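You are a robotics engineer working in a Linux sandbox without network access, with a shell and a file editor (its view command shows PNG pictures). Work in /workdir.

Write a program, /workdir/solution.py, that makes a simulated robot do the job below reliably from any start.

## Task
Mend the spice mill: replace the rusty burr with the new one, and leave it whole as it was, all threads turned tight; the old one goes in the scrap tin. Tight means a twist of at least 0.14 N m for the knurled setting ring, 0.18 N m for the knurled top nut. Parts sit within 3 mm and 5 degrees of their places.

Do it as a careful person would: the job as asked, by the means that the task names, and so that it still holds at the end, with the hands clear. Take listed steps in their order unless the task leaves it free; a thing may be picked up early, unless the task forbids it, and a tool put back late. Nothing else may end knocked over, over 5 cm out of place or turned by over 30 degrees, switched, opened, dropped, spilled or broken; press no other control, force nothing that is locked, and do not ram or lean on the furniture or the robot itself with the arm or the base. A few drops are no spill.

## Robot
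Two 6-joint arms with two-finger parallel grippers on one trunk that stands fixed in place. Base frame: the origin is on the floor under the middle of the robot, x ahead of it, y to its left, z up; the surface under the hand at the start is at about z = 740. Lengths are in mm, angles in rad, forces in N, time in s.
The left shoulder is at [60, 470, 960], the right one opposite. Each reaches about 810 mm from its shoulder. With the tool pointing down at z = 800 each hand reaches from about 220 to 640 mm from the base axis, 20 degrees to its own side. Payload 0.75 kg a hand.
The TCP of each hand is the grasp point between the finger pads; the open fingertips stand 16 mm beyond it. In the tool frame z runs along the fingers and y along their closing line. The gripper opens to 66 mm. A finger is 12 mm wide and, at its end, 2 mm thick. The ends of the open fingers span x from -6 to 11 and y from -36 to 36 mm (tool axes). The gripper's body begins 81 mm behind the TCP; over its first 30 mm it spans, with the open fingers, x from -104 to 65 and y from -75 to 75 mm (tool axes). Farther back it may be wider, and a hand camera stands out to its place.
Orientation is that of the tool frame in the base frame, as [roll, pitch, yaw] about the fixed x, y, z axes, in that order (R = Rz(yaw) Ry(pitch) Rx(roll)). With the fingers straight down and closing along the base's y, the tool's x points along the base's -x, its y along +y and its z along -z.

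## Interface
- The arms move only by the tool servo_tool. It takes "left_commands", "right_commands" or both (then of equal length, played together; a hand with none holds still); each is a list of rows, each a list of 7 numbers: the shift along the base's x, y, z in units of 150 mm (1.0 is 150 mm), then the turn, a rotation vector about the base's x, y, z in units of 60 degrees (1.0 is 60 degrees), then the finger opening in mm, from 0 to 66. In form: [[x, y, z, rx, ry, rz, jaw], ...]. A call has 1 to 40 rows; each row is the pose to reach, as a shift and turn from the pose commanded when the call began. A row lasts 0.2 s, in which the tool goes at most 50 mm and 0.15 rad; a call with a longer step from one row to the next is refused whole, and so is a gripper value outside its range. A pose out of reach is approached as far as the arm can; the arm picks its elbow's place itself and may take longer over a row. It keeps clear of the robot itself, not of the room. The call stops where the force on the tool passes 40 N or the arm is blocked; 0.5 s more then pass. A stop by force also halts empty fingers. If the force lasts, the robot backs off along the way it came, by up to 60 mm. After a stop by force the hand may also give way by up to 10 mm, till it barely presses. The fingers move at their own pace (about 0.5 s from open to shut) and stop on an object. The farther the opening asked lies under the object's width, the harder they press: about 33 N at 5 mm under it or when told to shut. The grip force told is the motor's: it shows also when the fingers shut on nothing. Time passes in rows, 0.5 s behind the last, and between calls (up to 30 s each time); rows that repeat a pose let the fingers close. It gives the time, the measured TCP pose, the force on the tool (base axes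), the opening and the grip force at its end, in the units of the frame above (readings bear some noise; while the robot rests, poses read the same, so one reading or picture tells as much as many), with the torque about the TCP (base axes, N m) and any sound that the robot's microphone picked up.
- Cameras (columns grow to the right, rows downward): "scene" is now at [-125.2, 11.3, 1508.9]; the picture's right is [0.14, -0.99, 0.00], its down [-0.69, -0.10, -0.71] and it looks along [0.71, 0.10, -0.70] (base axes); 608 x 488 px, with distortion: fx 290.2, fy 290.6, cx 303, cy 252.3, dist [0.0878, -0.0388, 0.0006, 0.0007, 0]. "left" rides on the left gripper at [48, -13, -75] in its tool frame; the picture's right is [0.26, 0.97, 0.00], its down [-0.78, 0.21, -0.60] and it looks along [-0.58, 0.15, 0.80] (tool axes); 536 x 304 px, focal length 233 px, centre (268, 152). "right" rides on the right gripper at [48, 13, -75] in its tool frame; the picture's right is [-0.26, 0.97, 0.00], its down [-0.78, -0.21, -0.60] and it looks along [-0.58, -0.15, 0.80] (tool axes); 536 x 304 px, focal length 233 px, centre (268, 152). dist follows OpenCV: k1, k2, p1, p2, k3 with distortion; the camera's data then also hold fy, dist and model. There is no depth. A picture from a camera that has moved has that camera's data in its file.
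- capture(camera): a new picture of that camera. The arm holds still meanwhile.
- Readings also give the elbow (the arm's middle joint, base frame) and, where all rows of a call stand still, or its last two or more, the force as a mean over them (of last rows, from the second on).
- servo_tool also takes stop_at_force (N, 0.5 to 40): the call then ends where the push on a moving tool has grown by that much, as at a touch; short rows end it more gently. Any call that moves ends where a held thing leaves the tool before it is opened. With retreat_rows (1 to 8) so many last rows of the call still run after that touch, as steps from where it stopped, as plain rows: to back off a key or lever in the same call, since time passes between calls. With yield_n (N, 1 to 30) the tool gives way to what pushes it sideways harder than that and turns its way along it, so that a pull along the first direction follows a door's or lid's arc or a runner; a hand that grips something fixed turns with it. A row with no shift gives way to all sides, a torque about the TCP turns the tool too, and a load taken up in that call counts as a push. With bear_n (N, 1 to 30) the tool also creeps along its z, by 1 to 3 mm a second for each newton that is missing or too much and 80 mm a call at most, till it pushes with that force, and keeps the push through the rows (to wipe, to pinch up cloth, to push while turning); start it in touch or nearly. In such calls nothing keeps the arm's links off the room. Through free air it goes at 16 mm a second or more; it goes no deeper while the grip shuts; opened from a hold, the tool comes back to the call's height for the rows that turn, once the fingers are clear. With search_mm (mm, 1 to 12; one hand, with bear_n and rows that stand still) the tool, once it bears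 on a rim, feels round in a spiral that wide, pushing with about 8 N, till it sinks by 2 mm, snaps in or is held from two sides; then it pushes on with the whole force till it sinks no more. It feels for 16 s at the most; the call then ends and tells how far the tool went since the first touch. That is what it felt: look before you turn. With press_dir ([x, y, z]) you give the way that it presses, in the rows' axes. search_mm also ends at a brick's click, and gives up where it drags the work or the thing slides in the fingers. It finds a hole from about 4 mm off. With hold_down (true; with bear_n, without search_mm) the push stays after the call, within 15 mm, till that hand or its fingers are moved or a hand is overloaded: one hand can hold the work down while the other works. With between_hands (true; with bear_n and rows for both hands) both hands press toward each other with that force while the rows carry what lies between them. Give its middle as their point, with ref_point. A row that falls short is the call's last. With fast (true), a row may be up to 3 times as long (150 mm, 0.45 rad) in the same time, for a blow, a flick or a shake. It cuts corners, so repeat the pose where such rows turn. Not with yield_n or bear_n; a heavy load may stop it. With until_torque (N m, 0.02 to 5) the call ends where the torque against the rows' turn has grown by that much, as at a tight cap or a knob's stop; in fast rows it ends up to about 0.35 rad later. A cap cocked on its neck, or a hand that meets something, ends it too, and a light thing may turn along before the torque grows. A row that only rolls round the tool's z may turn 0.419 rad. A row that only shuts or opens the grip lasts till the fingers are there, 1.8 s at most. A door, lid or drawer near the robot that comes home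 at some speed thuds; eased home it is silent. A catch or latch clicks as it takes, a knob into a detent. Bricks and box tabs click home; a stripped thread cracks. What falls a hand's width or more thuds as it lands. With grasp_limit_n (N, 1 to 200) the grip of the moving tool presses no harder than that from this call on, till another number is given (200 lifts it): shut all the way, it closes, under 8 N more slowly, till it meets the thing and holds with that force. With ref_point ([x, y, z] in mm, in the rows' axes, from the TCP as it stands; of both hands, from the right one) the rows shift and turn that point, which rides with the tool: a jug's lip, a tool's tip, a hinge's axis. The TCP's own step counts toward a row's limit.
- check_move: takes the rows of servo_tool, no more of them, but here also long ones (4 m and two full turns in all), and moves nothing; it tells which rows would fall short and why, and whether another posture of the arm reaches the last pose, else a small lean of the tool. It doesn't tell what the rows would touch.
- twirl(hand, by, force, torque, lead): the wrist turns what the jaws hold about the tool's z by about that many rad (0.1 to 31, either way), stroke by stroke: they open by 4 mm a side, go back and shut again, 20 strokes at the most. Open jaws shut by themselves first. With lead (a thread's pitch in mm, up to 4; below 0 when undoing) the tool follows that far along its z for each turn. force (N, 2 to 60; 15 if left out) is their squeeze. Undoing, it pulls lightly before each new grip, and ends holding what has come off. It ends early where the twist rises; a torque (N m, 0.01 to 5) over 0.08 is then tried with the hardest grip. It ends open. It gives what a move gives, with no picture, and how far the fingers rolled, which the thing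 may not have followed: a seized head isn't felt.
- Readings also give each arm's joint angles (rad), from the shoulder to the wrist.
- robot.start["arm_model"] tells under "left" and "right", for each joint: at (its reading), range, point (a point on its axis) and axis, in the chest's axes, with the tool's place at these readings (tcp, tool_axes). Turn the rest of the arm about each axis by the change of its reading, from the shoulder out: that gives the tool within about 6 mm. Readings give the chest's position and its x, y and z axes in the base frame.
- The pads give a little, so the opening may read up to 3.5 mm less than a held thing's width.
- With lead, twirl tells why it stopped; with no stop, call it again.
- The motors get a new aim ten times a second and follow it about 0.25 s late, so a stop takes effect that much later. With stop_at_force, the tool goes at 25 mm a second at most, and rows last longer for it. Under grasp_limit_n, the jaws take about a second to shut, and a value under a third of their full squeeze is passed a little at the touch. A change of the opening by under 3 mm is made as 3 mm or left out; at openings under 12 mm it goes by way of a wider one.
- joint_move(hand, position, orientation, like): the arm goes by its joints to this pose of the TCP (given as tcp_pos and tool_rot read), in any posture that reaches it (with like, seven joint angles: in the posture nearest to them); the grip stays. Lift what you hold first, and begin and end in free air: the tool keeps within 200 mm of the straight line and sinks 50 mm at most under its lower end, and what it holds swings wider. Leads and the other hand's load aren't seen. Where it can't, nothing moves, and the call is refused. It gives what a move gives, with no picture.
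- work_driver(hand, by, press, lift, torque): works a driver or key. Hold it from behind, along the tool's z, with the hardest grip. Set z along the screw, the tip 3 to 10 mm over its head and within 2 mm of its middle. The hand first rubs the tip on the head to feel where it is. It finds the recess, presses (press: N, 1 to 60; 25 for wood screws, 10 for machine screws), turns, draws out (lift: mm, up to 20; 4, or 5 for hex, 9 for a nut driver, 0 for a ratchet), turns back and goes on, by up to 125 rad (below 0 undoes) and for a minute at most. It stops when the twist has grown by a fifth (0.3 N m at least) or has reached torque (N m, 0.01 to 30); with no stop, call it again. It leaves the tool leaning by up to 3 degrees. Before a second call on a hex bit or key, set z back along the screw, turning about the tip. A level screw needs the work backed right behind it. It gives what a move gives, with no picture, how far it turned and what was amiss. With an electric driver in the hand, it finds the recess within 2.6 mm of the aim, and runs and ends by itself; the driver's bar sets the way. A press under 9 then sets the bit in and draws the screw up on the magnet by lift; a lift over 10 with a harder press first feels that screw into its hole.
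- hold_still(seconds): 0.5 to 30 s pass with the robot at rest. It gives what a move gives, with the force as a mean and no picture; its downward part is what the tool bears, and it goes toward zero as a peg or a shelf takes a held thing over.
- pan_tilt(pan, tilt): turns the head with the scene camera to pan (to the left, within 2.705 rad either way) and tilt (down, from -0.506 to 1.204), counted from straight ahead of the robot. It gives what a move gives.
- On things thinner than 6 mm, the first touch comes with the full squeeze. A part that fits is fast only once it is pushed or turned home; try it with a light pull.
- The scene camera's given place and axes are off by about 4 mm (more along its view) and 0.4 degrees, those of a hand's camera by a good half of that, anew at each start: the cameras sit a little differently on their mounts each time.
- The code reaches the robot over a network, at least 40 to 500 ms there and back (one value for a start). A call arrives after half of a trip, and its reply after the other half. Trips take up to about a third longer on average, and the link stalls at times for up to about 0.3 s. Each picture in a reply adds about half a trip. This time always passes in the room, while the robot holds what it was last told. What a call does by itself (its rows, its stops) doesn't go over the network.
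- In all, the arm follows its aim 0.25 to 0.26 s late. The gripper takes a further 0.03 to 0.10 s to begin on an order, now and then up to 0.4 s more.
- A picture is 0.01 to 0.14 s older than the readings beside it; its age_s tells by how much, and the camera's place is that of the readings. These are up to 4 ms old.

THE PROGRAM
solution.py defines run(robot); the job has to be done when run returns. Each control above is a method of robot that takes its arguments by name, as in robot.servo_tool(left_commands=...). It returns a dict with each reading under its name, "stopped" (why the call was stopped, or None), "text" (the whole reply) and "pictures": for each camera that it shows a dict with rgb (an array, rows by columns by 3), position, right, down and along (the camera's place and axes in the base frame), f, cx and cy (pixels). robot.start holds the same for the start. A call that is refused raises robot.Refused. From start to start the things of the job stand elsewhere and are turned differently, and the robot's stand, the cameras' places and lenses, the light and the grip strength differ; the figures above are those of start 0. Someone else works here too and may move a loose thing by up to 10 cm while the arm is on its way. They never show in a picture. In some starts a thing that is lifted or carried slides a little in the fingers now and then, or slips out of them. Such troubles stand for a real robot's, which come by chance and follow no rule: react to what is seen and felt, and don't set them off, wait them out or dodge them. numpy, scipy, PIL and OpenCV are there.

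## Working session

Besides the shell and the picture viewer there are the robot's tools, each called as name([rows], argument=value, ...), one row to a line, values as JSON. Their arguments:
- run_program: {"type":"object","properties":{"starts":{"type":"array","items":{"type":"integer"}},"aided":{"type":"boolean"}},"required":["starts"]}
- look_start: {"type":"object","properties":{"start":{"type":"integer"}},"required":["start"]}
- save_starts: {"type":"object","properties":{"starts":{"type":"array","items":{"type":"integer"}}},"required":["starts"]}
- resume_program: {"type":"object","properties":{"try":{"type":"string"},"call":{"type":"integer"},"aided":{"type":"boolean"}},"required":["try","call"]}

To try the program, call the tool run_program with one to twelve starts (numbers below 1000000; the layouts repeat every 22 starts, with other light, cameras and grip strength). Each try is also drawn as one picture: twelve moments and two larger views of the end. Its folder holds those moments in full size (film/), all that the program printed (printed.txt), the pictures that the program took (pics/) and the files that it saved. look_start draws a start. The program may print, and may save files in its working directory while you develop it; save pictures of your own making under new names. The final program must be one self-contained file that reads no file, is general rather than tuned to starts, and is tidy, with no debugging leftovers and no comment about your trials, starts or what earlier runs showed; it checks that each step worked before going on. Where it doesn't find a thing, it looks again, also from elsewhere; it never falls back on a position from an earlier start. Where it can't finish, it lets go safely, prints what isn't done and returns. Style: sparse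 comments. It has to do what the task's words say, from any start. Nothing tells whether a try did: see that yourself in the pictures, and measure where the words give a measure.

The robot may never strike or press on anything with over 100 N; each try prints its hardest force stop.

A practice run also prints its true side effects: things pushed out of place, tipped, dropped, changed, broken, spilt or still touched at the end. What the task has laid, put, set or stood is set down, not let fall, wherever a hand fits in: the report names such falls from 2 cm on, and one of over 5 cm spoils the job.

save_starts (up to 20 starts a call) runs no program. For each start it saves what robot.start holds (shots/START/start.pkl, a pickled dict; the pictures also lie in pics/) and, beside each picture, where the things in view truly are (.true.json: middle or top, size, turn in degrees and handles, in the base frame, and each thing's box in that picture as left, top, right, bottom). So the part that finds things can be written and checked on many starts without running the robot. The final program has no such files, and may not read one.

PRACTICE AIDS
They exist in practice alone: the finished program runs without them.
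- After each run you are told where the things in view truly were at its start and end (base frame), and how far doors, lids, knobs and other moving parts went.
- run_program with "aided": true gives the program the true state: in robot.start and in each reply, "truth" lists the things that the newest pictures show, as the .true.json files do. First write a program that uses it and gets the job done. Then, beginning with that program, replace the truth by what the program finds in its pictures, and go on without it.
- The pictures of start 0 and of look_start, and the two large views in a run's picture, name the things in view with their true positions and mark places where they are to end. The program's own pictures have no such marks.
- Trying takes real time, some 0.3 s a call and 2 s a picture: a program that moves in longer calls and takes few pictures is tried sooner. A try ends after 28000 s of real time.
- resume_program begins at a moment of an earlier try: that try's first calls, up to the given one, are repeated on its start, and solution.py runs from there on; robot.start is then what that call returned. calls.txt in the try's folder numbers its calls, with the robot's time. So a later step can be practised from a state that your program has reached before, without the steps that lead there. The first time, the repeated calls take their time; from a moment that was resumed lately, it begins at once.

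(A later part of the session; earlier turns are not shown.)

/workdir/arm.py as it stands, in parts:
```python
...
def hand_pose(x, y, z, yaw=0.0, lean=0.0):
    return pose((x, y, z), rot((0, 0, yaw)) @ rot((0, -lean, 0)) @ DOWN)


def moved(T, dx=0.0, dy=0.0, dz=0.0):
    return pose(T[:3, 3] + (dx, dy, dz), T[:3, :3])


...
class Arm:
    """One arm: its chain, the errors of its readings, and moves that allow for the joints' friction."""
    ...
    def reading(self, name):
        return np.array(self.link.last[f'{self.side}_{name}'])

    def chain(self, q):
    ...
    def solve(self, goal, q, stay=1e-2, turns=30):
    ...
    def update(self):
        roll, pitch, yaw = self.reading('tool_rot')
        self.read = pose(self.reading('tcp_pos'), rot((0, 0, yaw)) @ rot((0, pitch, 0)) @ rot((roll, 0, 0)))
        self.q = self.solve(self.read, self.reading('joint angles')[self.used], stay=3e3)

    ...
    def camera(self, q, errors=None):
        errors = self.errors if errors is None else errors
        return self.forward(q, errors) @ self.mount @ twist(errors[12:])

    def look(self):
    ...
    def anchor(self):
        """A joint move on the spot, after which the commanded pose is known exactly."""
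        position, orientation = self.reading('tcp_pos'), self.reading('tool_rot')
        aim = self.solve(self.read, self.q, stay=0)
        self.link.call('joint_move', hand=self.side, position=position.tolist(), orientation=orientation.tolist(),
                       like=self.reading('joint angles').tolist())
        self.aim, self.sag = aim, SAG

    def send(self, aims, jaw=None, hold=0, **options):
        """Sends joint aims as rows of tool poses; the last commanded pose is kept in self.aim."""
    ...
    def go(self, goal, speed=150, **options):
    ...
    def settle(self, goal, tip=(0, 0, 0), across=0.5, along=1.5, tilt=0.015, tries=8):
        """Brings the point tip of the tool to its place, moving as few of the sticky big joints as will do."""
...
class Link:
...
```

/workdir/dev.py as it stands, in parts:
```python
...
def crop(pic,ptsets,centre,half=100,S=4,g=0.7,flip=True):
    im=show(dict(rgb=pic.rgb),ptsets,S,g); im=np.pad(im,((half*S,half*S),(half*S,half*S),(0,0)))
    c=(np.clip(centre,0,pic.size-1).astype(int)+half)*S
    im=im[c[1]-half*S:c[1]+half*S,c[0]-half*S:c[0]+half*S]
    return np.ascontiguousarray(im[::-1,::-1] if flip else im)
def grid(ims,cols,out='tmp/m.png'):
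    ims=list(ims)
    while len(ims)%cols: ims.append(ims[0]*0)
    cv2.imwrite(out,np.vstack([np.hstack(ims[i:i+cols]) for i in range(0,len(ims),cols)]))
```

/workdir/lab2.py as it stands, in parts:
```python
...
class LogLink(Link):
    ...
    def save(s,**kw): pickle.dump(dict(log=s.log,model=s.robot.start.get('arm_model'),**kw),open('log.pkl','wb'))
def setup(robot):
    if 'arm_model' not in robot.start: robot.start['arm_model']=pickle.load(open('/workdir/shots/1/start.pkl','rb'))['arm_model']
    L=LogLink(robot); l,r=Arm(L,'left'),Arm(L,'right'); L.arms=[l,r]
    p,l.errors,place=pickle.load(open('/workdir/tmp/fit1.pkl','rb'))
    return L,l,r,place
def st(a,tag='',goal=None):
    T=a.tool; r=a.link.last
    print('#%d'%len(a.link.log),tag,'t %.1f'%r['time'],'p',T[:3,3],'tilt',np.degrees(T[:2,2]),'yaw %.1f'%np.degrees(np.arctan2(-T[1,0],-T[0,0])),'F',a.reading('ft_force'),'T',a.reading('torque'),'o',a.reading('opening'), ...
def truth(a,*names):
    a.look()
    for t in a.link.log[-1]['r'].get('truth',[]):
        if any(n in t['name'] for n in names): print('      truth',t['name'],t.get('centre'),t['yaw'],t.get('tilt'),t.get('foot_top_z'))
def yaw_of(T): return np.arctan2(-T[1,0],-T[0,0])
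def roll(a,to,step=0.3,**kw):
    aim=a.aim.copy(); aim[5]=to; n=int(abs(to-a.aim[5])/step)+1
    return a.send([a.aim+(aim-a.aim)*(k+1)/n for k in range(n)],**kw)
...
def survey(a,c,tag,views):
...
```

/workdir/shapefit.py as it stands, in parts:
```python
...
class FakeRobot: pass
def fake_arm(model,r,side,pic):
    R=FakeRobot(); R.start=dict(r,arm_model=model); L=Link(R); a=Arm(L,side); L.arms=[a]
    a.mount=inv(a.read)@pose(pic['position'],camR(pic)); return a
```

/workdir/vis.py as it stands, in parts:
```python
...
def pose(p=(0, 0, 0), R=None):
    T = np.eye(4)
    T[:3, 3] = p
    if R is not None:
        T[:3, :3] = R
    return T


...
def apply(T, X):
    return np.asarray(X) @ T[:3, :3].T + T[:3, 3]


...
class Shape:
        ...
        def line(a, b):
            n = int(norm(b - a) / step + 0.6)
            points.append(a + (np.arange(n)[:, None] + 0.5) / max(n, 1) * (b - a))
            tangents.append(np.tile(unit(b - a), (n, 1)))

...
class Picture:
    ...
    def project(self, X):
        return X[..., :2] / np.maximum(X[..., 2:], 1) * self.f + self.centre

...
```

```bash
cd /workdir && cat runs/009_start1/printed.txt | tail -40; tail -5 runs/009_start1/calls.txt; wc -l runs/009_start1/calls.txt; ls runs/009_start1/pics | tail -15; cat shots/1/pics/000_scene.true.json
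```

```text
#11 turned t 184.9 p [458.09  96.43 921.64] tilt [-0.99 -0.55] yaw 111.4 F [-2.4  1.9  6.8] T [-0.03  0.04 -0.05] o 24.9 33.2
      truth mill crank [448.0, 138.0, 904.0] -78.0 8 [880.0, 927.0]
      truth knurled top nut [457.0, 97.0, 915.0] 25.0 0 [905.0, 924.0]
   rise 0.5 [ -1.3   0.3 -13.8]
#26 turned t 208.4 p [458.    95.09 921.61] tilt [-0.52 -0.63] yaw 111.7 F [-1.7  2.7  3.2] T [-0.03  0.18 -0.03] o 24.3 32.7
      truth mill crank [449.0, 138.0, 903.0] -78.0 9 [879.0, 928.0]
      truth knurled top nut [457.0, 97.0, 916.0] -26.0 0 [906.0, 925.0]
   rise 0.3 [ -0.5   0.7 -16.7]
#41 turned t 231.6 p [458.19  96.03 922.1 ] tilt [-1.12 -0.98] yaw 111.7 F [-0.8  0.1  7.1] T [ 0.09  0.09 -0.05] o 24.3 33.5
      truth mill crank [449.0, 138.0, 903.0] -78.0 9 [878.0, 928.0]
      truth knurled top nut [457.0, 97.0, 916.0] -81.0 0 [907.0, 926.0]
   rise 0.1 [ -1.6   1.4 -10.7]
#50 turned t 247.7 p [460.81  96.29 926.87] tilt [-0.35 -1.43] yaw 112.1 F [ 1.8 -0.5  4. ] T [ 0.03  0.02 -0.06] o 24.9 33.0
      truth mill crank [449.0, 138.0, 903.0] -78.0 10 [878.0, 928.0]
      truth knurled top nut [460.0, 97.0, 921.0] -133.0 2 [911.0, 931.0]
   rise 4.6 [ 0.3 -0.9 -2.3]
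      truth spice mill body [456.0, 97.0, 826.0] -78.0 0 [740.0, 912.0]
      truth mill crank [449.0, 138.0, 903.0] -78.0 10 [878.0, 928.0]
      truth knurled top nut [458.0, 96.0, 948.0] -133.0 1 [938.0, 958.0]
      truth knurled top nut [396.0, 163.0, 952.0] 69.0 2 [942.0, 962.0]
      truth knurled top nut [325.0, 381.0, 766.0] 86.0 2 [756.0, 776.0]
#61 down t 261.2 p [324.94 380.14 759.21] tilt [-1.75 -0.17] yaw -27.7 F [-10.8   0.9  24.2] T [ 0.24 -0.11  0.13] o 24.9 32.7
      truth knurled top nut [329.0, 379.0, 750.0] 87.0 2 [740.0, 760.0]
      truth knurled top nut [328.0, 379.0, 749.0] 87.0 0 [740.0, 758.0]
194 293.3 s servo_tool
195 293.4 s capture
196 295.7 s servo_tool
197 295.9 s capture
198 298.0 s servo_tool
198 runs/009_start1/calls.txt
217_left.png
220_left.json
220_left.png
222_left.json
222_left.png
225_left.json
225_left.png
227_left.json
227_left.png
229_left.json
229_left.png
232_left.json
232_left.png
234_left.json
234_left.png
{"time_s": 0.0, "things": [{"name": "spice mill body", "centre": [456.0, 97.0, 826.0], "size": [132.0, 133.0, 172.0], "yaw": -78.0, "tilt": 0, "foot_top_z": [740.0, 912.0], "box": [260, 291, 296, 329]}, {"name": "new burr", "centre": [387.0, -68.0, 761.0], "size": [46.0, 46.0, 34.0], "yaw": -97.0, "tilt": 0, "foot_top_z": [744.0, 778.0], "box": [318, 321, 331, 336]}, {"name": "mill hopper", "centre": [457.0, 97.0, 850.0], "size": [104.0, 104.0, 56.0], "yaw": -78.0, "tilt": 0, "foot_top_z": [822.0, 878.0], "box": [260, 277, 292, 307]}, {"name": "mill crank", "centre": [449.0, 136.0, 907.0], "size": [103.0, 23.0, 33.0], "yaw": -78.0, "tilt": 0, "foot_top_z": [890.0, 923.0], "box": [246, 279, 279, 290]}, {"name": "knurled setting ring", "centre": [457.0, 97.0, 884.0], "size": [36.0, 36.0, 12.0], "yaw": -78.0, "tilt": 0, "foot_top_z":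 [878.0, 890.0], "box": [270, 283, 281, 292]}, {"name": "knurled top nut", "centre": [457.0, 97.0, 910.0], "size": [26.0, 26.0, 18.0], "yaw": -78.0, "tilt": 0, "foot_top_z": [901.0, 920.0], "box": [271, 277, 280, 285]}, {"name": "rusty burr", "centre": [457.0, 97.0, 827.0], "size": [46.0, 46.0, 34.0], "yaw": -78.0, "tilt": 0, "foot_top_z": [810.0, 844.0], "box": [271, 292, 283, 299]}, {"name": "scrap tin", "top": [601.0, -96.0, 744.0], "size": [114.0, 104.0], "yaw": -104.0}, {"name": "spare part tray", "centre": [387.0, -68.0, 746.0], "size": [100.0, 100.0, 12.0], "yaw": -97.0, "tilt": 0, "foot_top_z": [740.0, 752.0], "box": [309, 315, 340, 345]}, {"name": "small yellow t-shirt", "centre": [562.0, 541.0, 774.0], "corners": [[586.0, 643.0, 742.0], [459.0, 466.0, 746.0], [542.0, 434.0, 753.0], [671.0, 531.0, 749.0]], "top_z": 860.0, "own_corners": [[562.0, 472.0, 742.0], [562.0, 529.0, 741.0], [656.0, 570.0, 741.0], [480.0, 482.0, 745.0]], "lies_open": 0.21, "neck": [567.0, 632.0, 741.0], "box": [139, 265, 194, 312]}]}
```

View /workdir/runs/009_start1/film.png

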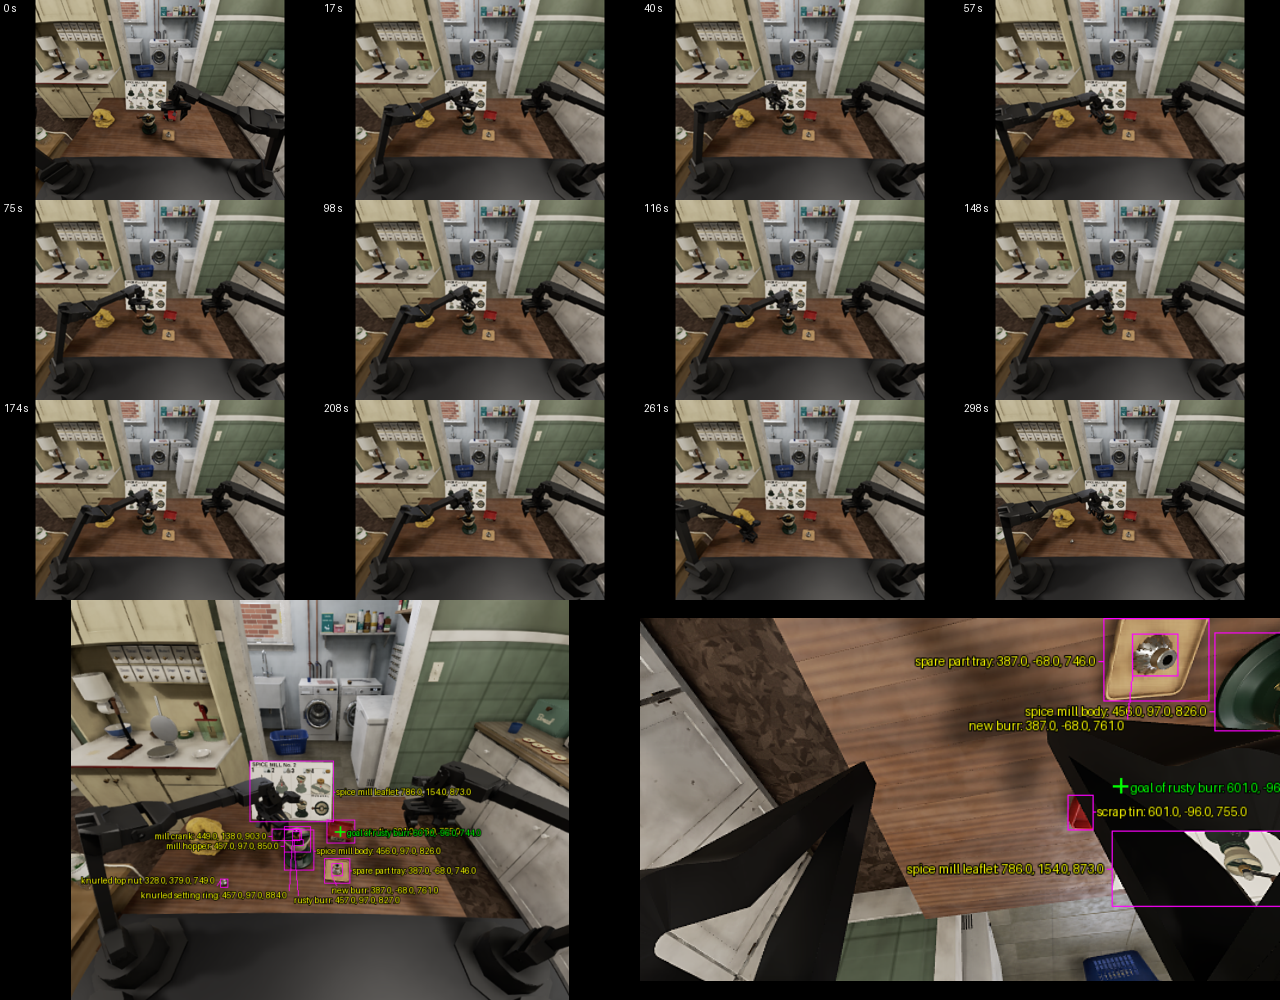

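```bash
cd /workdir && cat > t5.py <<'E'
from shapefit import *
import sys
D=pickle.load(open(sys.argv[1]+'/log.pkl','rb'))
tag=sys.argv[2]; c=np.array(eval(sys.argv[3]),float); half=int(sys.argv[4]) if len(sys.argv)>4 else 70
p,errors,place=pickle.load(open('tmp/fit1.pkl','rb'))
ims=[]
for l in D['log']:
    if l['name']=='capture' and l['tag']==tag:
        d=l['r']['pictures']['left']; a=fake_arm(D['model'],l['last'],'left',d); a.errors=errors
        pic=Picture(d); T=inv(a.camera(a.q))
        ims.append(crop(pic,[],pic.project(apply(T,c)),half=half,S=max(2,int(260/half))))
grid(ims,3)
E
python3 t5.py runs/009_start1 crank "(457,110,890)" 65
```

```text
(no output)
```

View /workdir/tmp/m.png

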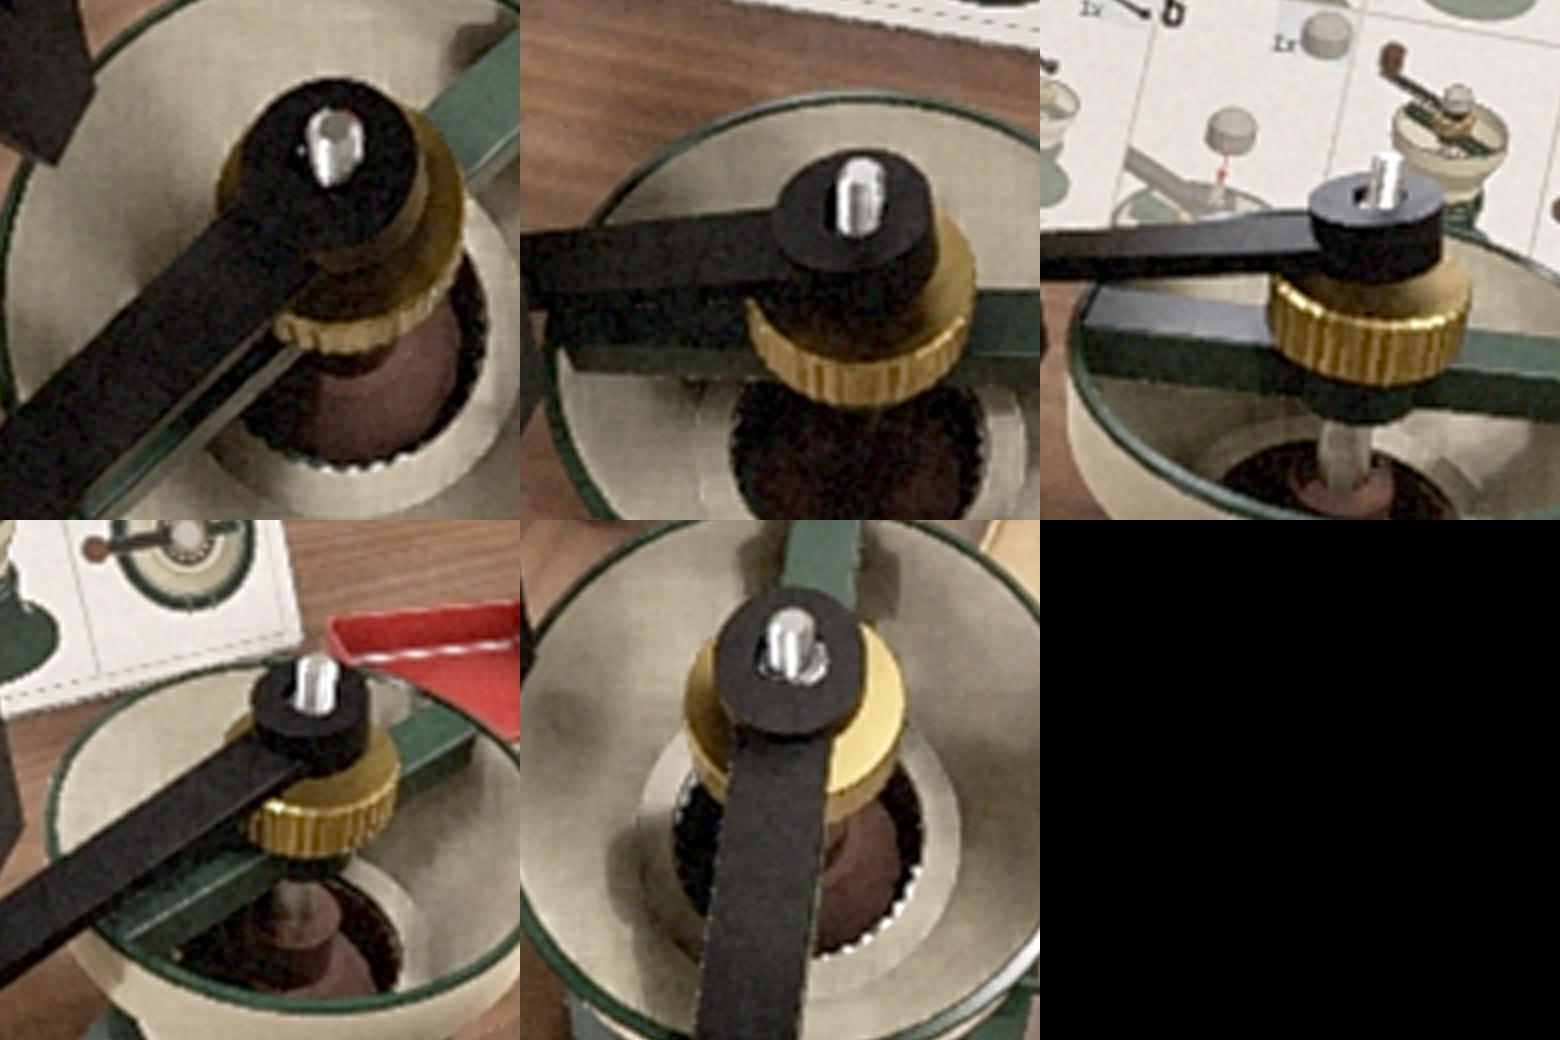

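```bash
cd /workdir && cat > t6.py <<'E'
from shapefit import *
import sys
rows=[]
for run in sys.argv[1:]:
    D=pickle.load(open(run+'/log.pkl','rb'))
    R=FakeRobot(); R.start=dict(D['log'][0]['last'],arm_model=D['model']); L=Link(R); a=Arm(L,'left'); L.arms=[a]
    C=None
    for i,l in enumerate(D['log']):
        if l['name']=='joint_move' and l['kw']['hand']=='left':
            r,p,y=l['kw']['orientation']; C=pose(l['kw']['position'],rot((0,0,y))@rot((0,p,0))@rot((r,0,0))); L.last=l['last']; a.update(); continue
        if l['name']=='twirl': C=None
        if l['name']!='servo_tool' or 'left_commands' not in l['kw']: continue
        L.last=l['last']; a.update()
        if C is None: continue
        if l['r']['stopped']: C=None; continue
        row=np.array(l['kw']['left_commands'][-1]); C=pose(C[:3,3]+row[:3]*150,rot(row[3:6]*np.radians(60))@C[:3,:3])
        c=a.solve(C,a.q,stay=0)
        J=a.chain(a.q)[1]; W=np.r_[a.reading('ft_force')/1000,a.reading('torque')]
        rows.append(np.r_[c-a.q,J.T@W,a.q,a.read[:3,3]])
    print(run,len(rows))
X=np.array(rows); np.save('tmp/lag.npy',X)
for j in range(6):
    A=np.c_[X[:,6+j],np.ones(len(X))]; w=np.linalg.lstsq(A,X[:,j],rcond=None)[0]
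    r=X[:,j]-A@w
    print(j,'kp %.1f'%(-1/w[0]),'sag %.1f'%(1000*w[1]),'res mrad %.1f'%(1000*r.std()),'lag sd %.1f'%(1000*X[:,j].std()),'tau sd %.2f'%X[:,6+j].std())
E
python3 t6.py runs/008_start1; python3 - <<'E'
import pickle
D=pickle.load(open('/workdir/runs/009_start1/log.pkl','rb'))
for l in D['log'][:4]: print(l['name'],l['r']['text'],'\n')
print(D['log'][2]['r'].keys())
E
```

```text
runs/008_start1 103
0 kp 486.8 sag 0.0 res mrad 3.0 lag sd 3.1 tau sd 0.24
1 kp -1388.2 sag -17.6 res mrad 7.4 lag sd 7.4 tau sd 0.60
2 kp 210.4 sag -11.3 res mrad 5.0 lag sd 5.8 tau sd 0.61
3 kp 375.0 sag 0.4 res mrad 1.9 lag sd 1.9 tau sd 0.11
4 kp 804.3 sag 0.3 res mrad 4.2 lag sd 4.2 tau sd 0.35
5 kp 12.4 sag -0.0 res mrad 3.8 lag sd 5.5 tau sd 0.05
servo_tool time: 169.4
left_tcp_pos: [460.3, 102.8, 918.8]
left_tool_rot: [3.124, 0.024, -0.267]
left_ft_force: [1.6, -1.7, -1.0]
left_torque: [0.01, 0.0, 0.02]
left_opening: 42.0
left_finger_force: 0.0
left_joint angles: [0.733, 0.744, 0.0, 0.901, 0.026, 1.511, -2.679]
left_elbow: [244.0, 305.0, 1141.0]
right_tcp_pos: [327.9, -302.3, 1051.2]
right_tool_rot: [3.138, 0.007, 3.141]
right_ft_force: [-0.1, 0.0, 0.2]
right_torque: [0.01, 0.01, -0.03]
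right_opening: 66.0
right_finger_force: 0.1
right_joint angles: [0.559, -0.148, 0.0, 1.766, 0.0, 1.515, 0.559]
right_elbow: [72.8, -462.1, 1264.9]
left joints allow a turn about the tool's z of: [0.349, -5.76]
chest position: [-0.1, 0.1, 960.1]
chest axes: [[1.0, 0.0, 0.0], [0.0, 1.0, 0.0], [0.0, 0.0, 1.0]]
head pan, tilt: [0.012, 0.702] 

servo_tool time: 170.7
left_tcp_pos: [461.5, 101.9, 926.0]
left_tool_rot: [3.119, 0.014, -0.262]
left_ft_force: [2.6, -2.2, 0.2]
left_torque: [0.02, 0.02, -0.02]
left_opening: 42.0
left_finger_force: 0.1
left_joint angles: [0.733, 0.737, 0.0, 0.89, 0.026, 1.515, -2.674]
left_elbow: [243.0, 305.9, 1141.9]
right_tcp_pos: [327.9, -302.3, 1051.2]
right_tool_rot: [3.138, 0.007, 3.141]
right_ft_force: [0.0, 0.4, 0.1]
right_torque: [0.01, 0.01, -0.01]
right_opening: 66.0
right_finger_force: 0.0
right_joint angles: [0.559, -0.148, 0.0, 1.766, 0.0, 1.515, 0.559]
right_elbow: [72.8, -462.1, 1264.9]
left joints allow a turn about the tool's z of: [0.349, -5.585]
chest position: [-0.1, 0.1, 960.1]
chest axes: [[1.0, 0.0, 0.0], [0.0, 1.0, 0.0], [0.0, 0.0, 1.0]]
head pan, tilt: [0.012, 0.702] 

servo_tool time: 172.0
left_tcp_pos: [459.5, 101.7, 926.0]
left_tool_rot: [3.117, 0.023, -0.255]
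left_ft_force: [-3.1, 3.8, -0.5]
left_torque: [0.04, 0.01, -0.01]
left_opening: 42.0
left_finger_force: 0.1
left_joint angles: [0.733, 0.737, 0.0, 0.89, 0.031, 1.524, -2.665]
left_elbow: [243.0, 305.9, 1141.9]
right_tcp_pos: [327.9, -302.3, 1051.2]
right_tool_rot: [3.138, 0.007, 3.141]
right_ft_force: [-0.2, -0.4, -0.5]
right_torque: [0.02, -0.01, -0.02]
right_opening: 66.0
right_finger_force: 0.1
right_joint angles: [0.559, -0.148, 0.0, 1.766, 0.0, 1.515, 0.559]
right_elbow: [72.8, -462.1, 1264.9]
left joints allow a turn about the tool's z of: [0.349, -5.585]
chest position: [-0.1, 0.1, 960.1]
chest axes: [[1.0, 0.0, 0.0], [0.0, 1.0, 0.0], [0.0, 0.0, 1.0]]
head pan, tilt: [0.012, 0.702] 

servo_tool time: 173.3
left_tcp_pos: [460.7, 100.6, 923.6]
left_tool_rot: [3.117, 0.023, -0.246]
left_ft_force: [-2.5, 2.3, -0.1]
left_torque: [0.03, -0.02, -0.01]
left_opening: 42.0
left_finger_force: 0.2
left_joint angles: [0.733, 0.745, 0.0, 0.883, 0.031, 1.522, -2.656]
left_elbow: [244.1, 305.0, 1140.0]
right_tcp_pos: [327.9, -302.3, 1051.2]
right_tool_rot: [3.138, 0.007, 3.141]
right_ft_force: [0.2, 0.3, 0.5]
right_torque: [-0.03, 0.01, -0.01]
right_opening: 66.0
right_finger_force: 0.1
right_joint angles: [0.559, -0.148, 0.0, 1.766, 0.0, 1.515, 0.559]
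right_elbow: [72.8, -462.1, 1264.9]
left joints allow a turn about the tool's z of: [0.349, -5.585]
chest position: [-0.1, 0.1, 960.1]
chest axes: [[1.0, 0.0, 0.0], [0.0, 1.0, 0.0], [0.0, 0.0, 1.0]]
head pan, tilt: [0.012, 0.702] 

dict_keys(['stopped', 'text', 'time', 'left_tcp_pos', 'left_tool_rot', 'left_ft_force', 'left_torque', 'left_opening', 'left_finger_force', 'left_joint angles', 'left_elbow', 'right_tcp_pos', 'right_tool_rot', 'right_ft_force', 'right_torque', 'right_opening', 'right_finger_force', 'right_joint angles', 'right_elbow', "left joints allow a turn about the tool's z of", 'chest position', 'chest axes', 'head pan, tilt', 'truth', 'pictures'])
```

```bash
cd /workdir && cat > plot.py <<'E'
import cv2,numpy as np
def scatter(x,y,title='',w=420,h=320,line=False):
    im=np.full((h,w,3),255,np.uint8); ys=[y] if np.ndim(y[0])==0 else y
    lo=np.array([np.min(x),min(np.nanmin(v) for v in ys)]); hi=np.array([np.max(x),max(np.nanmax(v) for v in ys)]); s=np.array([w-50,h-50])/np.maximum(hi-lo,1e-9)
    P=lambda a,b:(int(30+(a-lo[0])*s[0]),int(h-25-(b-lo[1])*s[1]))
    cv2.line(im,P(lo[0],0),P(hi[0],0),(200,200,200)); cv2.line(im,P(0,lo[1]),P(0,hi[1]),(200,200,200))
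    for v,c in zip(ys,[(200,0,0),(0,0,220),(0,150,0),(0,150,200),(150,0,150),(0,0,0)]):
        last=None
        for a,b in zip(x,v):
            if np.isnan(b): continue
            cv2.circle(im,P(a,b),2,c,-1)
            if line and last: cv2.line(im,last,P(a,b),c)
            last=P(a,b)
    cv2.putText(im,'%s x %.3g..%.3g y %.3g..%.3g'%(title,lo[0],hi[0],lo[1],hi[1]),(4,14),0,0.42,(0,0,0)); return im
E
python3 - <<'E'
import sys; sys.path.insert(0,'/workdir')
from plot import *; from dev import grid
X=np.load('/workdir/tmp/lag.npy')
grid([scatter(1000*X[:,j],X[:,6+j],'j%d lag vs tau'%(j+1)) for j in range(6)],3,'/workdir/tmp/m.png')
E
```

```text
(no output)
```

View /workdir/tmp/m.png

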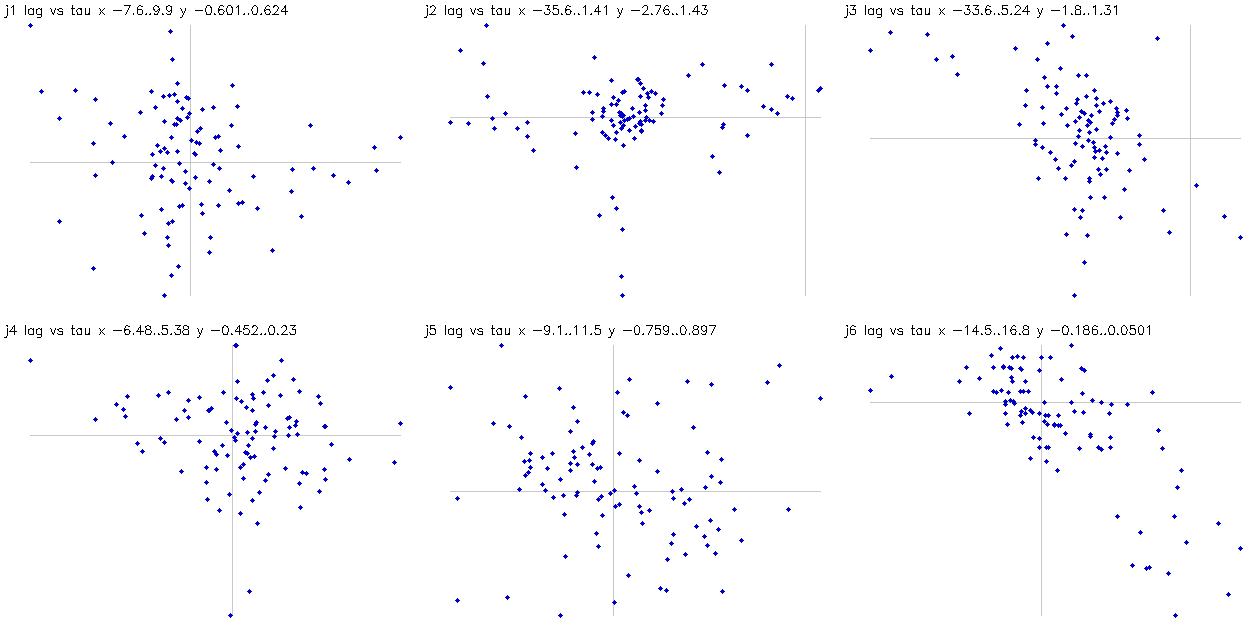

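```bash
cd /workdir && cat >> lab2.py <<'E'
def relax(a,**kw):
    a.send([a.q+a.sag],hold=1,**kw)
def pick(a,x,y,z,yaw,jaw,above=25):
    a.go(hand_pose(x,y,z+above,yaw),jaw=jaw); a.settle(hand_pose(x,y,z+above,yaw),across=1.2,along=4,tries=2)
    a.go(hand_pose(x,y,z+1,yaw),speed=40); n=a.settle(hand_pose(x,y,z,yaw),across=0.6,along=1.0); st(a,'at(%d)'%n)
    relax(a); a.send([a.aim],jaw=0,hold=1); st(a,'shut')
def put(a,x,y,z,yaw,jaw,names):
    a.go(hand_pose(x,y,z+12,yaw)); a.settle(hand_pose(x,y,z+10,yaw),across=3,along=4,tries=2); st(a,'over'); truth(a,*names)
    a.go(hand_pose(x,y,z-1.5,yaw),speed=15,free=False); st(a,'down'); relax(a); st(a,'relaxed'); truth(a,*names)
    a.send([a.aim],jaw=jaw,hold=1); st(a,'open'); a.go(moved(a.tool,dz=45),speed=60); a.send([a.aim],jaw=66); truth(a,*names)
def around(a,c,tag,yaw=-0.5,d=130):
    survey(a,c,tag,[(yaw,0,d,0.45),(yaw+1.2,0,d,0.45),(yaw-1,0,d+10,0.6),(yaw,0.5,d,0.5),(yaw-1,0.6,d,0.5)])
E
cat > solution.py <<'E'
import sys; sys.path.insert(0,'/workdir')
from lab2 import *
def run(robot):
    L,a,r,(x,y,yaw)=setup(robot)
    a.anchor(); a.look()
    g=yaw+np.pi
    a.go(hand_pose(x,y,960,0.2)); a.go(hand_pose(x,y,960,g))
    pick(a,x,y,909,g,40); truth(a,'crank','body')
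    a.go(hand_pose(x,y,945,g),speed=40); st(a,'up'); L.tag='crankheld'; truth(a,'crank','body')
    a.go(hand_pose(x-60,y+70,945,g)); a.look(); a.go(hand_pose(310,240,900,g));a.look(); L.tag=''
    put(a,310,240,759,g,40,['crank'])
    around(a,(305,265,750),'crank',d=150)
    a.go(hand_pose(350,230,960,-0.5))
    survey(a,(x,y,890),'ring',[(-0.8,0,130,0.4),(0,0,130,0.6),(0.,0.5,140,0.55),(-0.8,0.3,150,0.6),(-1.5,0.0,130,0.5)])
    a.go(hand_pose(x,y,945,0),jaw=52); a.go(hand_pose(x,y,897,0),speed=50)
    z=896.5
    for i in range(14):
        roll(a,-2.7,jaw=52); n=a.settle(hand_pose(x,y,z,yaw_of(a.tool)),across=0.7,along=1.2); relax(a); st(a,'at(%d)'%n)
        a.send([a.aim],jaw=0,hold=1)
        if i==0:
            for k in range(3): roll(a,a.aim[5]+0.15); st(a,'first')
        roll(a,2.7); st(a,'turned'); truth(a,'ring','body')
        if i==2: break
        relax(a); a.send([a.aim],jaw=52,hold=1); z+=0.9
    L.save()
E
```

```text
(no output)
```

resume_program(try="009_start1", call=198, aided=true)

```text
start 1: the program ran to its end; ended at 432 s after 94 calls; force stops 0; side effects: sm ring is still touched; picture: runs/010_start1/film.png
truly, at the start (base frame, mm): spice mill body middle [456.0, 97.0, 826.0], turned -78.0 degrees; new burr middle [387.0, -68.0, 761.0], turned -97.0 degrees; mill hopper middle [457.0, 97.0, 850.0], turned -78.0 degrees; mill crank middle [449.0, 136.0, 907.0], turned -78.0 degrees; knurled setting ring middle [457.0, 97.0, 884.0], turned -78.0 degrees; knurled top nut middle [457.0, 97.0, 910.0], turned -78.0 degrees; rusty burr middle [457.0, 97.0, 827.0], turned -78.0 degrees; scrap tin top [601.0, -96.0, 744.0], turned -104.0 degrees; spare part tray middle [387.0, -68.0, 746.0], turned -97.0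 degrees; small yellow t-shirt middle [562.0, 541.0, 774.0], its own corners (two of the hem, then the upper outer ends) [[562.0, 472.0, 742.0], [562.0, 529.0, 741.0], [656.0, 570.0, 741.0], [480.0, 482.0, 745.0]], the middle of its top edge [567.0, 632.0, 741.0], 21% lying open
truly, at the end (base frame, mm): spice mill body middle [456.0, 97.0, 826.0], turned -78.0 degrees; new burr middle [387.0, -68.0, 761.0], turned -97.0 degrees; mill hopper middle [457.0, 97.0, 850.0], turned 37.0 degrees; mill crank middle [304.0, 279.0, 756.0], turned -76.0 degrees; knurled setting ring middle [457.0, 97.0, 888.0], turned 127.0 degrees; knurled top nut middle [328.0, 379.0, 749.0], turned 87.0 degrees; rusty burr middle [457.0, 97.0, 827.0], turned -78.0 degrees; scrap tin top [601.0, -96.0, 744.0], turned -104.0 degrees; spare part tray middle [387.0, -68.0, 746.0], turned -97.0 degrees; scrap tin middle [601.0, -96.0, 755.0], turned -104.0 degrees; spice mill leaflet middle [786.0, 154.0, 873.0], turned -91.0 degrees
1 -0.8  2.4] T [0.1  0.03 0.  ] o 22.2 33.5
      truth mill crank [303.0, 281.0, 763.0] -77.0 8 [739.0, 786.0]
#27 down t 330.9 p [311.11 238.79 759.83] tilt [-0.19  0.01] yaw 102.2 F [-5.6  3.5 13.5] T [0.09 0.08 0.02] o 21.9 32.4
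#28 relaxed t 332.0 p [311.41 238.41 759.8 ] tilt [-0.2  -0.01] yaw 102.3 F [-1.4  0.8  1.1] T [-0.02  0.01  0.03] o 21.9 33.3
      truth mill crank [304.0, 279.0, 757.0] -76.0 0 [740.0, 773.0]
#30 open t 333.4 p [311.51 238.09 760.01] tilt [-0.16 -0.1 ] yaw 102.3 F [-0.6  0.5 -0.3] T [-0.03  0.01 -0.02] o 39.9 0.1
      truth mill crank [304.0, 279.0, 756.0] -76.0 0 [740.0, 773.0]
    > left hand out of reach, approached as far as the arm can: row 9 (row 9: the arm can't take that pose from this posture; short by 4.0 mm and 0.122 rad)
    > left hand out of reach, approached as far as the arm can: row 1 (row 1: the arm can't take that pose from this posture; short by 7.0 mm and 0.07 rad)
#61 at(3) t 380.9 p [458.28  96.99 889.84] tilt [ 0.84 -0.87] yaw 162.0 F [ 3.  -3.1 -0.7] T [0.03 0.01 0.03] o 51.9 0.0
#63 first t 383.1 p [458.44  97.14 890.  ] tilt [ 1.05 -0.75] yaw 169.8 F [ 2.4 -1.2  0.1] T [ 0.04  0.   -0.24] o 35.1 32.8
#64 first t 384.0 p [458.39  97.39 889.99] tilt [ 1.01 -0.6 ] yaw 178.7 F [ 0.  -0.6 -2.6] T [ 0.06 -0.12 -0.19] o 35.1 32.8
#65 first t 384.8 p [458.24  97.74 890.02] tilt [ 1.04 -0.53] yaw -172.8 F [ 2.2 -1.6  0.8] T [ 0.31  0.   -0.08] o 35.1 32.8
#66 turned t 388.9 p [457.6   95.8  891.45] tilt [ 0.47 -1.06] yaw 110.7 F [ 1.3 -2.1  0. ] T [ 0.18 -0.31 -0.08] o 35.1 32.6
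      truth spice mill body [456.0, 97.0, 826.0] -78.0 0 [740.0, 912.0]
      truth knurled setting ring [457.0, 97.0, 886.0] -130.0 0 [880.0, 892.0]
#76 at(5) t 402.8 p [456.87  97.18 897.53] tilt [ 0.29 -0.07] yaw 163.4 F [-3.7  2.9  0. ] T [ 0.   -0.05  0.02] o 52.2 0.0
#78 turned t 408.3 p [457.4   96.68 898.79] tilt [-0.13 -0.62] yaw 110.7 F [-1.5  1.5  4.5] T [ 0.01 -0.04 -0.03] o 34.5 33.2
      truth spice mill body [456.0, 97.0, 826.0] -78.0 0 [740.0, 912.0]
      truth knurled setting ring [457.0, 97.0, 887.0] 179.0 0 [881.0, 893.0]
#91 at(8) t 426.1 p [457.3   95.86 897.38] tilt [-0.13 -0.94] yaw 162.4 F [ 0.1 -0.1  0. ] T [0.01 0.05 0.01] o 52.5 0.1
#93 turned t 431.8 p [457.46  96.45 898.42] tilt [-0.49 -1.11] yaw 111.1 F [ 0.6 -0.6  4.6] T [ 0.11  0.09 -0.09] o 34.2 32.8
      truth spice mill body [456.0, 97.0, 826.0] -78.0 0 [740.0, 912.0]
      truth knurled setting ring [457.0, 97.0, 888.0] 127.0 0 [882.0, 894.0]
```

```bash
cd /workdir && cat runs/010_start1/printed.txt | head -60; cat solution.py; ls runs
```

```text
#15 at(8) t 319.2 p [457.37  96.25 910.3 ] tilt [-0.62  0.34] yaw 101.8 F [-1.4  1.  -0.3] T [-0.02  0.02 -0.01] o 39.9 0.1
#17 shut t 321.5 p [457.63  95.87 910.37] tilt [-0.58  0.22] yaw 101.8 F [ 1.4 -1.2  0.9] T [ 0.02  0.05 -0.02] o 22.2 32.6
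      truth spice mill body [456.0, 97.0, 826.0] -78.0 0 [740.0, 912.0]
      truth mill crank [449.0, 138.0, 903.0] -78.0 10 [878.0, 928.0]
#19 up t 323.3 p [459.33  94.96 949.1 ] tilt [ 0.64 -0.73] yaw 101.7 F [ 3.7 -2.7  0.1] T [-0.02  0.03 -0.03] o 22.2 33.2
      truth spice mill body [456.0, 97.0, 826.0] -78.0 0 [740.0, 912.0]
      truth mill crank [450.0, 137.0, 941.0] -78.0 11 [915.0, 967.0]
#25 over t 328.9 p [309.7  239.95 772.62] tilt [ 0.09 -0.24] yaw 102.2 F [ 1.1 -0.8  2.4] T [0.1  0.03 0.  ] o 22.2 33.5
      truth mill crank [303.0, 281.0, 763.0] -77.0 8 [739.0, 786.0]
#27 down t 330.9 p [311.11 238.79 759.83] tilt [-0.19  0.01] yaw 102.2 F [-5.6  3.5 13.5] T [0.09 0.08 0.02] o 21.9 32.4
#28 relaxed t 332.0 p [311.41 238.41 759.8 ] tilt [-0.2  -0.01] yaw 102.3 F [-1.4  0.8  1.1] T [-0.02  0.01  0.03] o 21.9 33.3
      truth mill crank [304.0, 279.0, 757.0] -76.0 0 [740.0, 773.0]
#30 open t 333.4 p [311.51 238.09 760.01] tilt [-0.16 -0.1 ] yaw 102.3 F [-0.6  0.5 -0.3] T [-0.03  0.01 -0.02] o 39.9 0.1
      truth mill crank [304.0, 279.0, 756.0] -76.0 0 [740.0, 773.0]
    > left hand out of reach, approached as far as the arm can: row 9 (row 9: the arm can't take that pose from this posture; short by 4.0 mm and 0.122 rad)
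    > left hand out of reach, approached as far as the arm can: row 1 (row 1: the arm can't take that pose from this posture; short by 7.0 mm and 0.07 rad)
#61 at(3) t 380.9 p [458.28  96.99 889.84] tilt [ 0.84 -0.87] yaw 162.0 F [ 3.  -3.1 -0.7] T [0.03 0.01 0.03] o 51.9 0.0
#63 first t 383.1 p [458.44  97.14 890.  ] tilt [ 1.05 -0.75] yaw 169.8 F [ 2.4 -1.2  0.1] T [ 0.04  0.   -0.24] o 35.1 32.8
#64 first t 384.0 p [458.39  97.39 889.99] tilt [ 1.01 -0.6 ] yaw 178.7 F [ 0.  -0.6 -2.6] T [ 0.06 -0.12 -0.19] o 35.1 32.8
#65 first t 384.8 p [458.24  97.74 890.02] tilt [ 1.04 -0.53] yaw -172.8 F [ 2.2 -1.6  0.8] T [ 0.31  0.   -0.08] o 35.1 32.8
#66 turned t 388.9 p [457.6   95.8  891.45] tilt [ 0.47 -1.06] yaw 110.7 F [ 1.3 -2.1  0. ] T [ 0.18 -0.31 -0.08] o 35.1 32.6
      truth spice mill body [456.0, 97.0, 826.0] -78.0 0 [740.0, 912.0]
      truth knurled setting ring [457.0, 97.0, 886.0] -130.0 0 [880.0, 892.0]
#76 at(5) t 402.8 p [456.87  97.18 897.53] tilt [ 0.29 -0.07] yaw 163.4 F [-3.7  2.9  0. ] T [ 0.   -0.05  0.02] o 52.2 0.0
#78 turned t 408.3 p [457.4   96.68 898.79] tilt [-0.13 -0.62] yaw 110.7 F [-1.5  1.5  4.5] T [ 0.01 -0.04 -0.03] o 34.5 33.2
      truth spice mill body [456.0, 97.0, 826.0] -78.0 0 [740.0, 912.0]
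      truth knurled setting ring [457.0, 97.0, 887.0] 179.0 0 [881.0, 893.0]
#91 at(8) t 426.1 p [457.3   95.86 897.38] tilt [-0.13 -0.94] yaw 162.4 F [ 0.1 -0.1  0. ] T [0.01 0.05 0.01] o 52.5 0.1
#93 turned t 431.8 p [457.46  96.45 898.42] tilt [-0.49 -1.11] yaw 111.1 F [ 0.6 -0.6  4.6] T [ 0.11  0.09 -0.09] o 34.2 32.8
      truth spice mill body [456.0, 97.0, 826.0] -78.0 0 [740.0, 912.0]
      truth knurled setting ring [457.0, 97.0, 888.0] 127.0 0 [882.0, 894.0]
import sys; sys.path.insert(0,'/workdir')
from lab2 import *
def run(robot):
    L,a,r,(x,y,yaw)=setup(robot)
    a.anchor(); a.look()
    g=yaw+np.pi
    a.go(hand_pose(x,y,960,0.2)); a.go(hand_pose(x,y,960,g))
    pick(a,x,y,909,g,40); truth(a,'crank','body')
    a.go(hand_pose(x,y,945,g),speed=40); st(a,'up'); L.tag='crankheld'; truth(a,'crank','body')
    a.go(hand_pose(x-60,y+70,945,g)); a.look(); a.go(hand_pose(310,240,900,g));a.look(); L.tag=''
    put(a,310,240,759,g,40,['crank'])
    around(a,(305,265,750),'crank',d=150)
    a.go(hand_pose(350,230,960,-0.5))
    survey(a,(x,y,890),'ring',[(-0.8,0,130,0.4),(0,0,130,0.6),(0.,0.5,140,0.55),(-0.8,0.3,150,0.6),(-1.5,0.0,130,0.5)])
    a.go(hand_pose(x,y,945,0),jaw=52); a.go(hand_pose(x,y,897,0),speed=50)
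    z=896.5
    for i in range(14):
        roll(a,-2.7,jaw=52); n=a.settle(hand_pose(x,y,z,yaw_of(a.tool)),across=0.7,along=1.2); relax(a); st(a,'at(%d)'%n)
        a.send([a.aim],jaw=0,hold=1)
        if i==0:
            for k in range(3): roll(a,a.aim[5]+0.15); st(a,'first')
        roll(a,2.7); st(a,'turned'); truth(a,'ring','body')
        if i==2: break
        relax(a); a.send([a.aim],jaw=52,hold=1); z+=0.9
    L.save()
003_start1
004_start1
005_start1
006_start1
006_start11
006_start3
007_start3
008_start1
009_start1
010_start1
```

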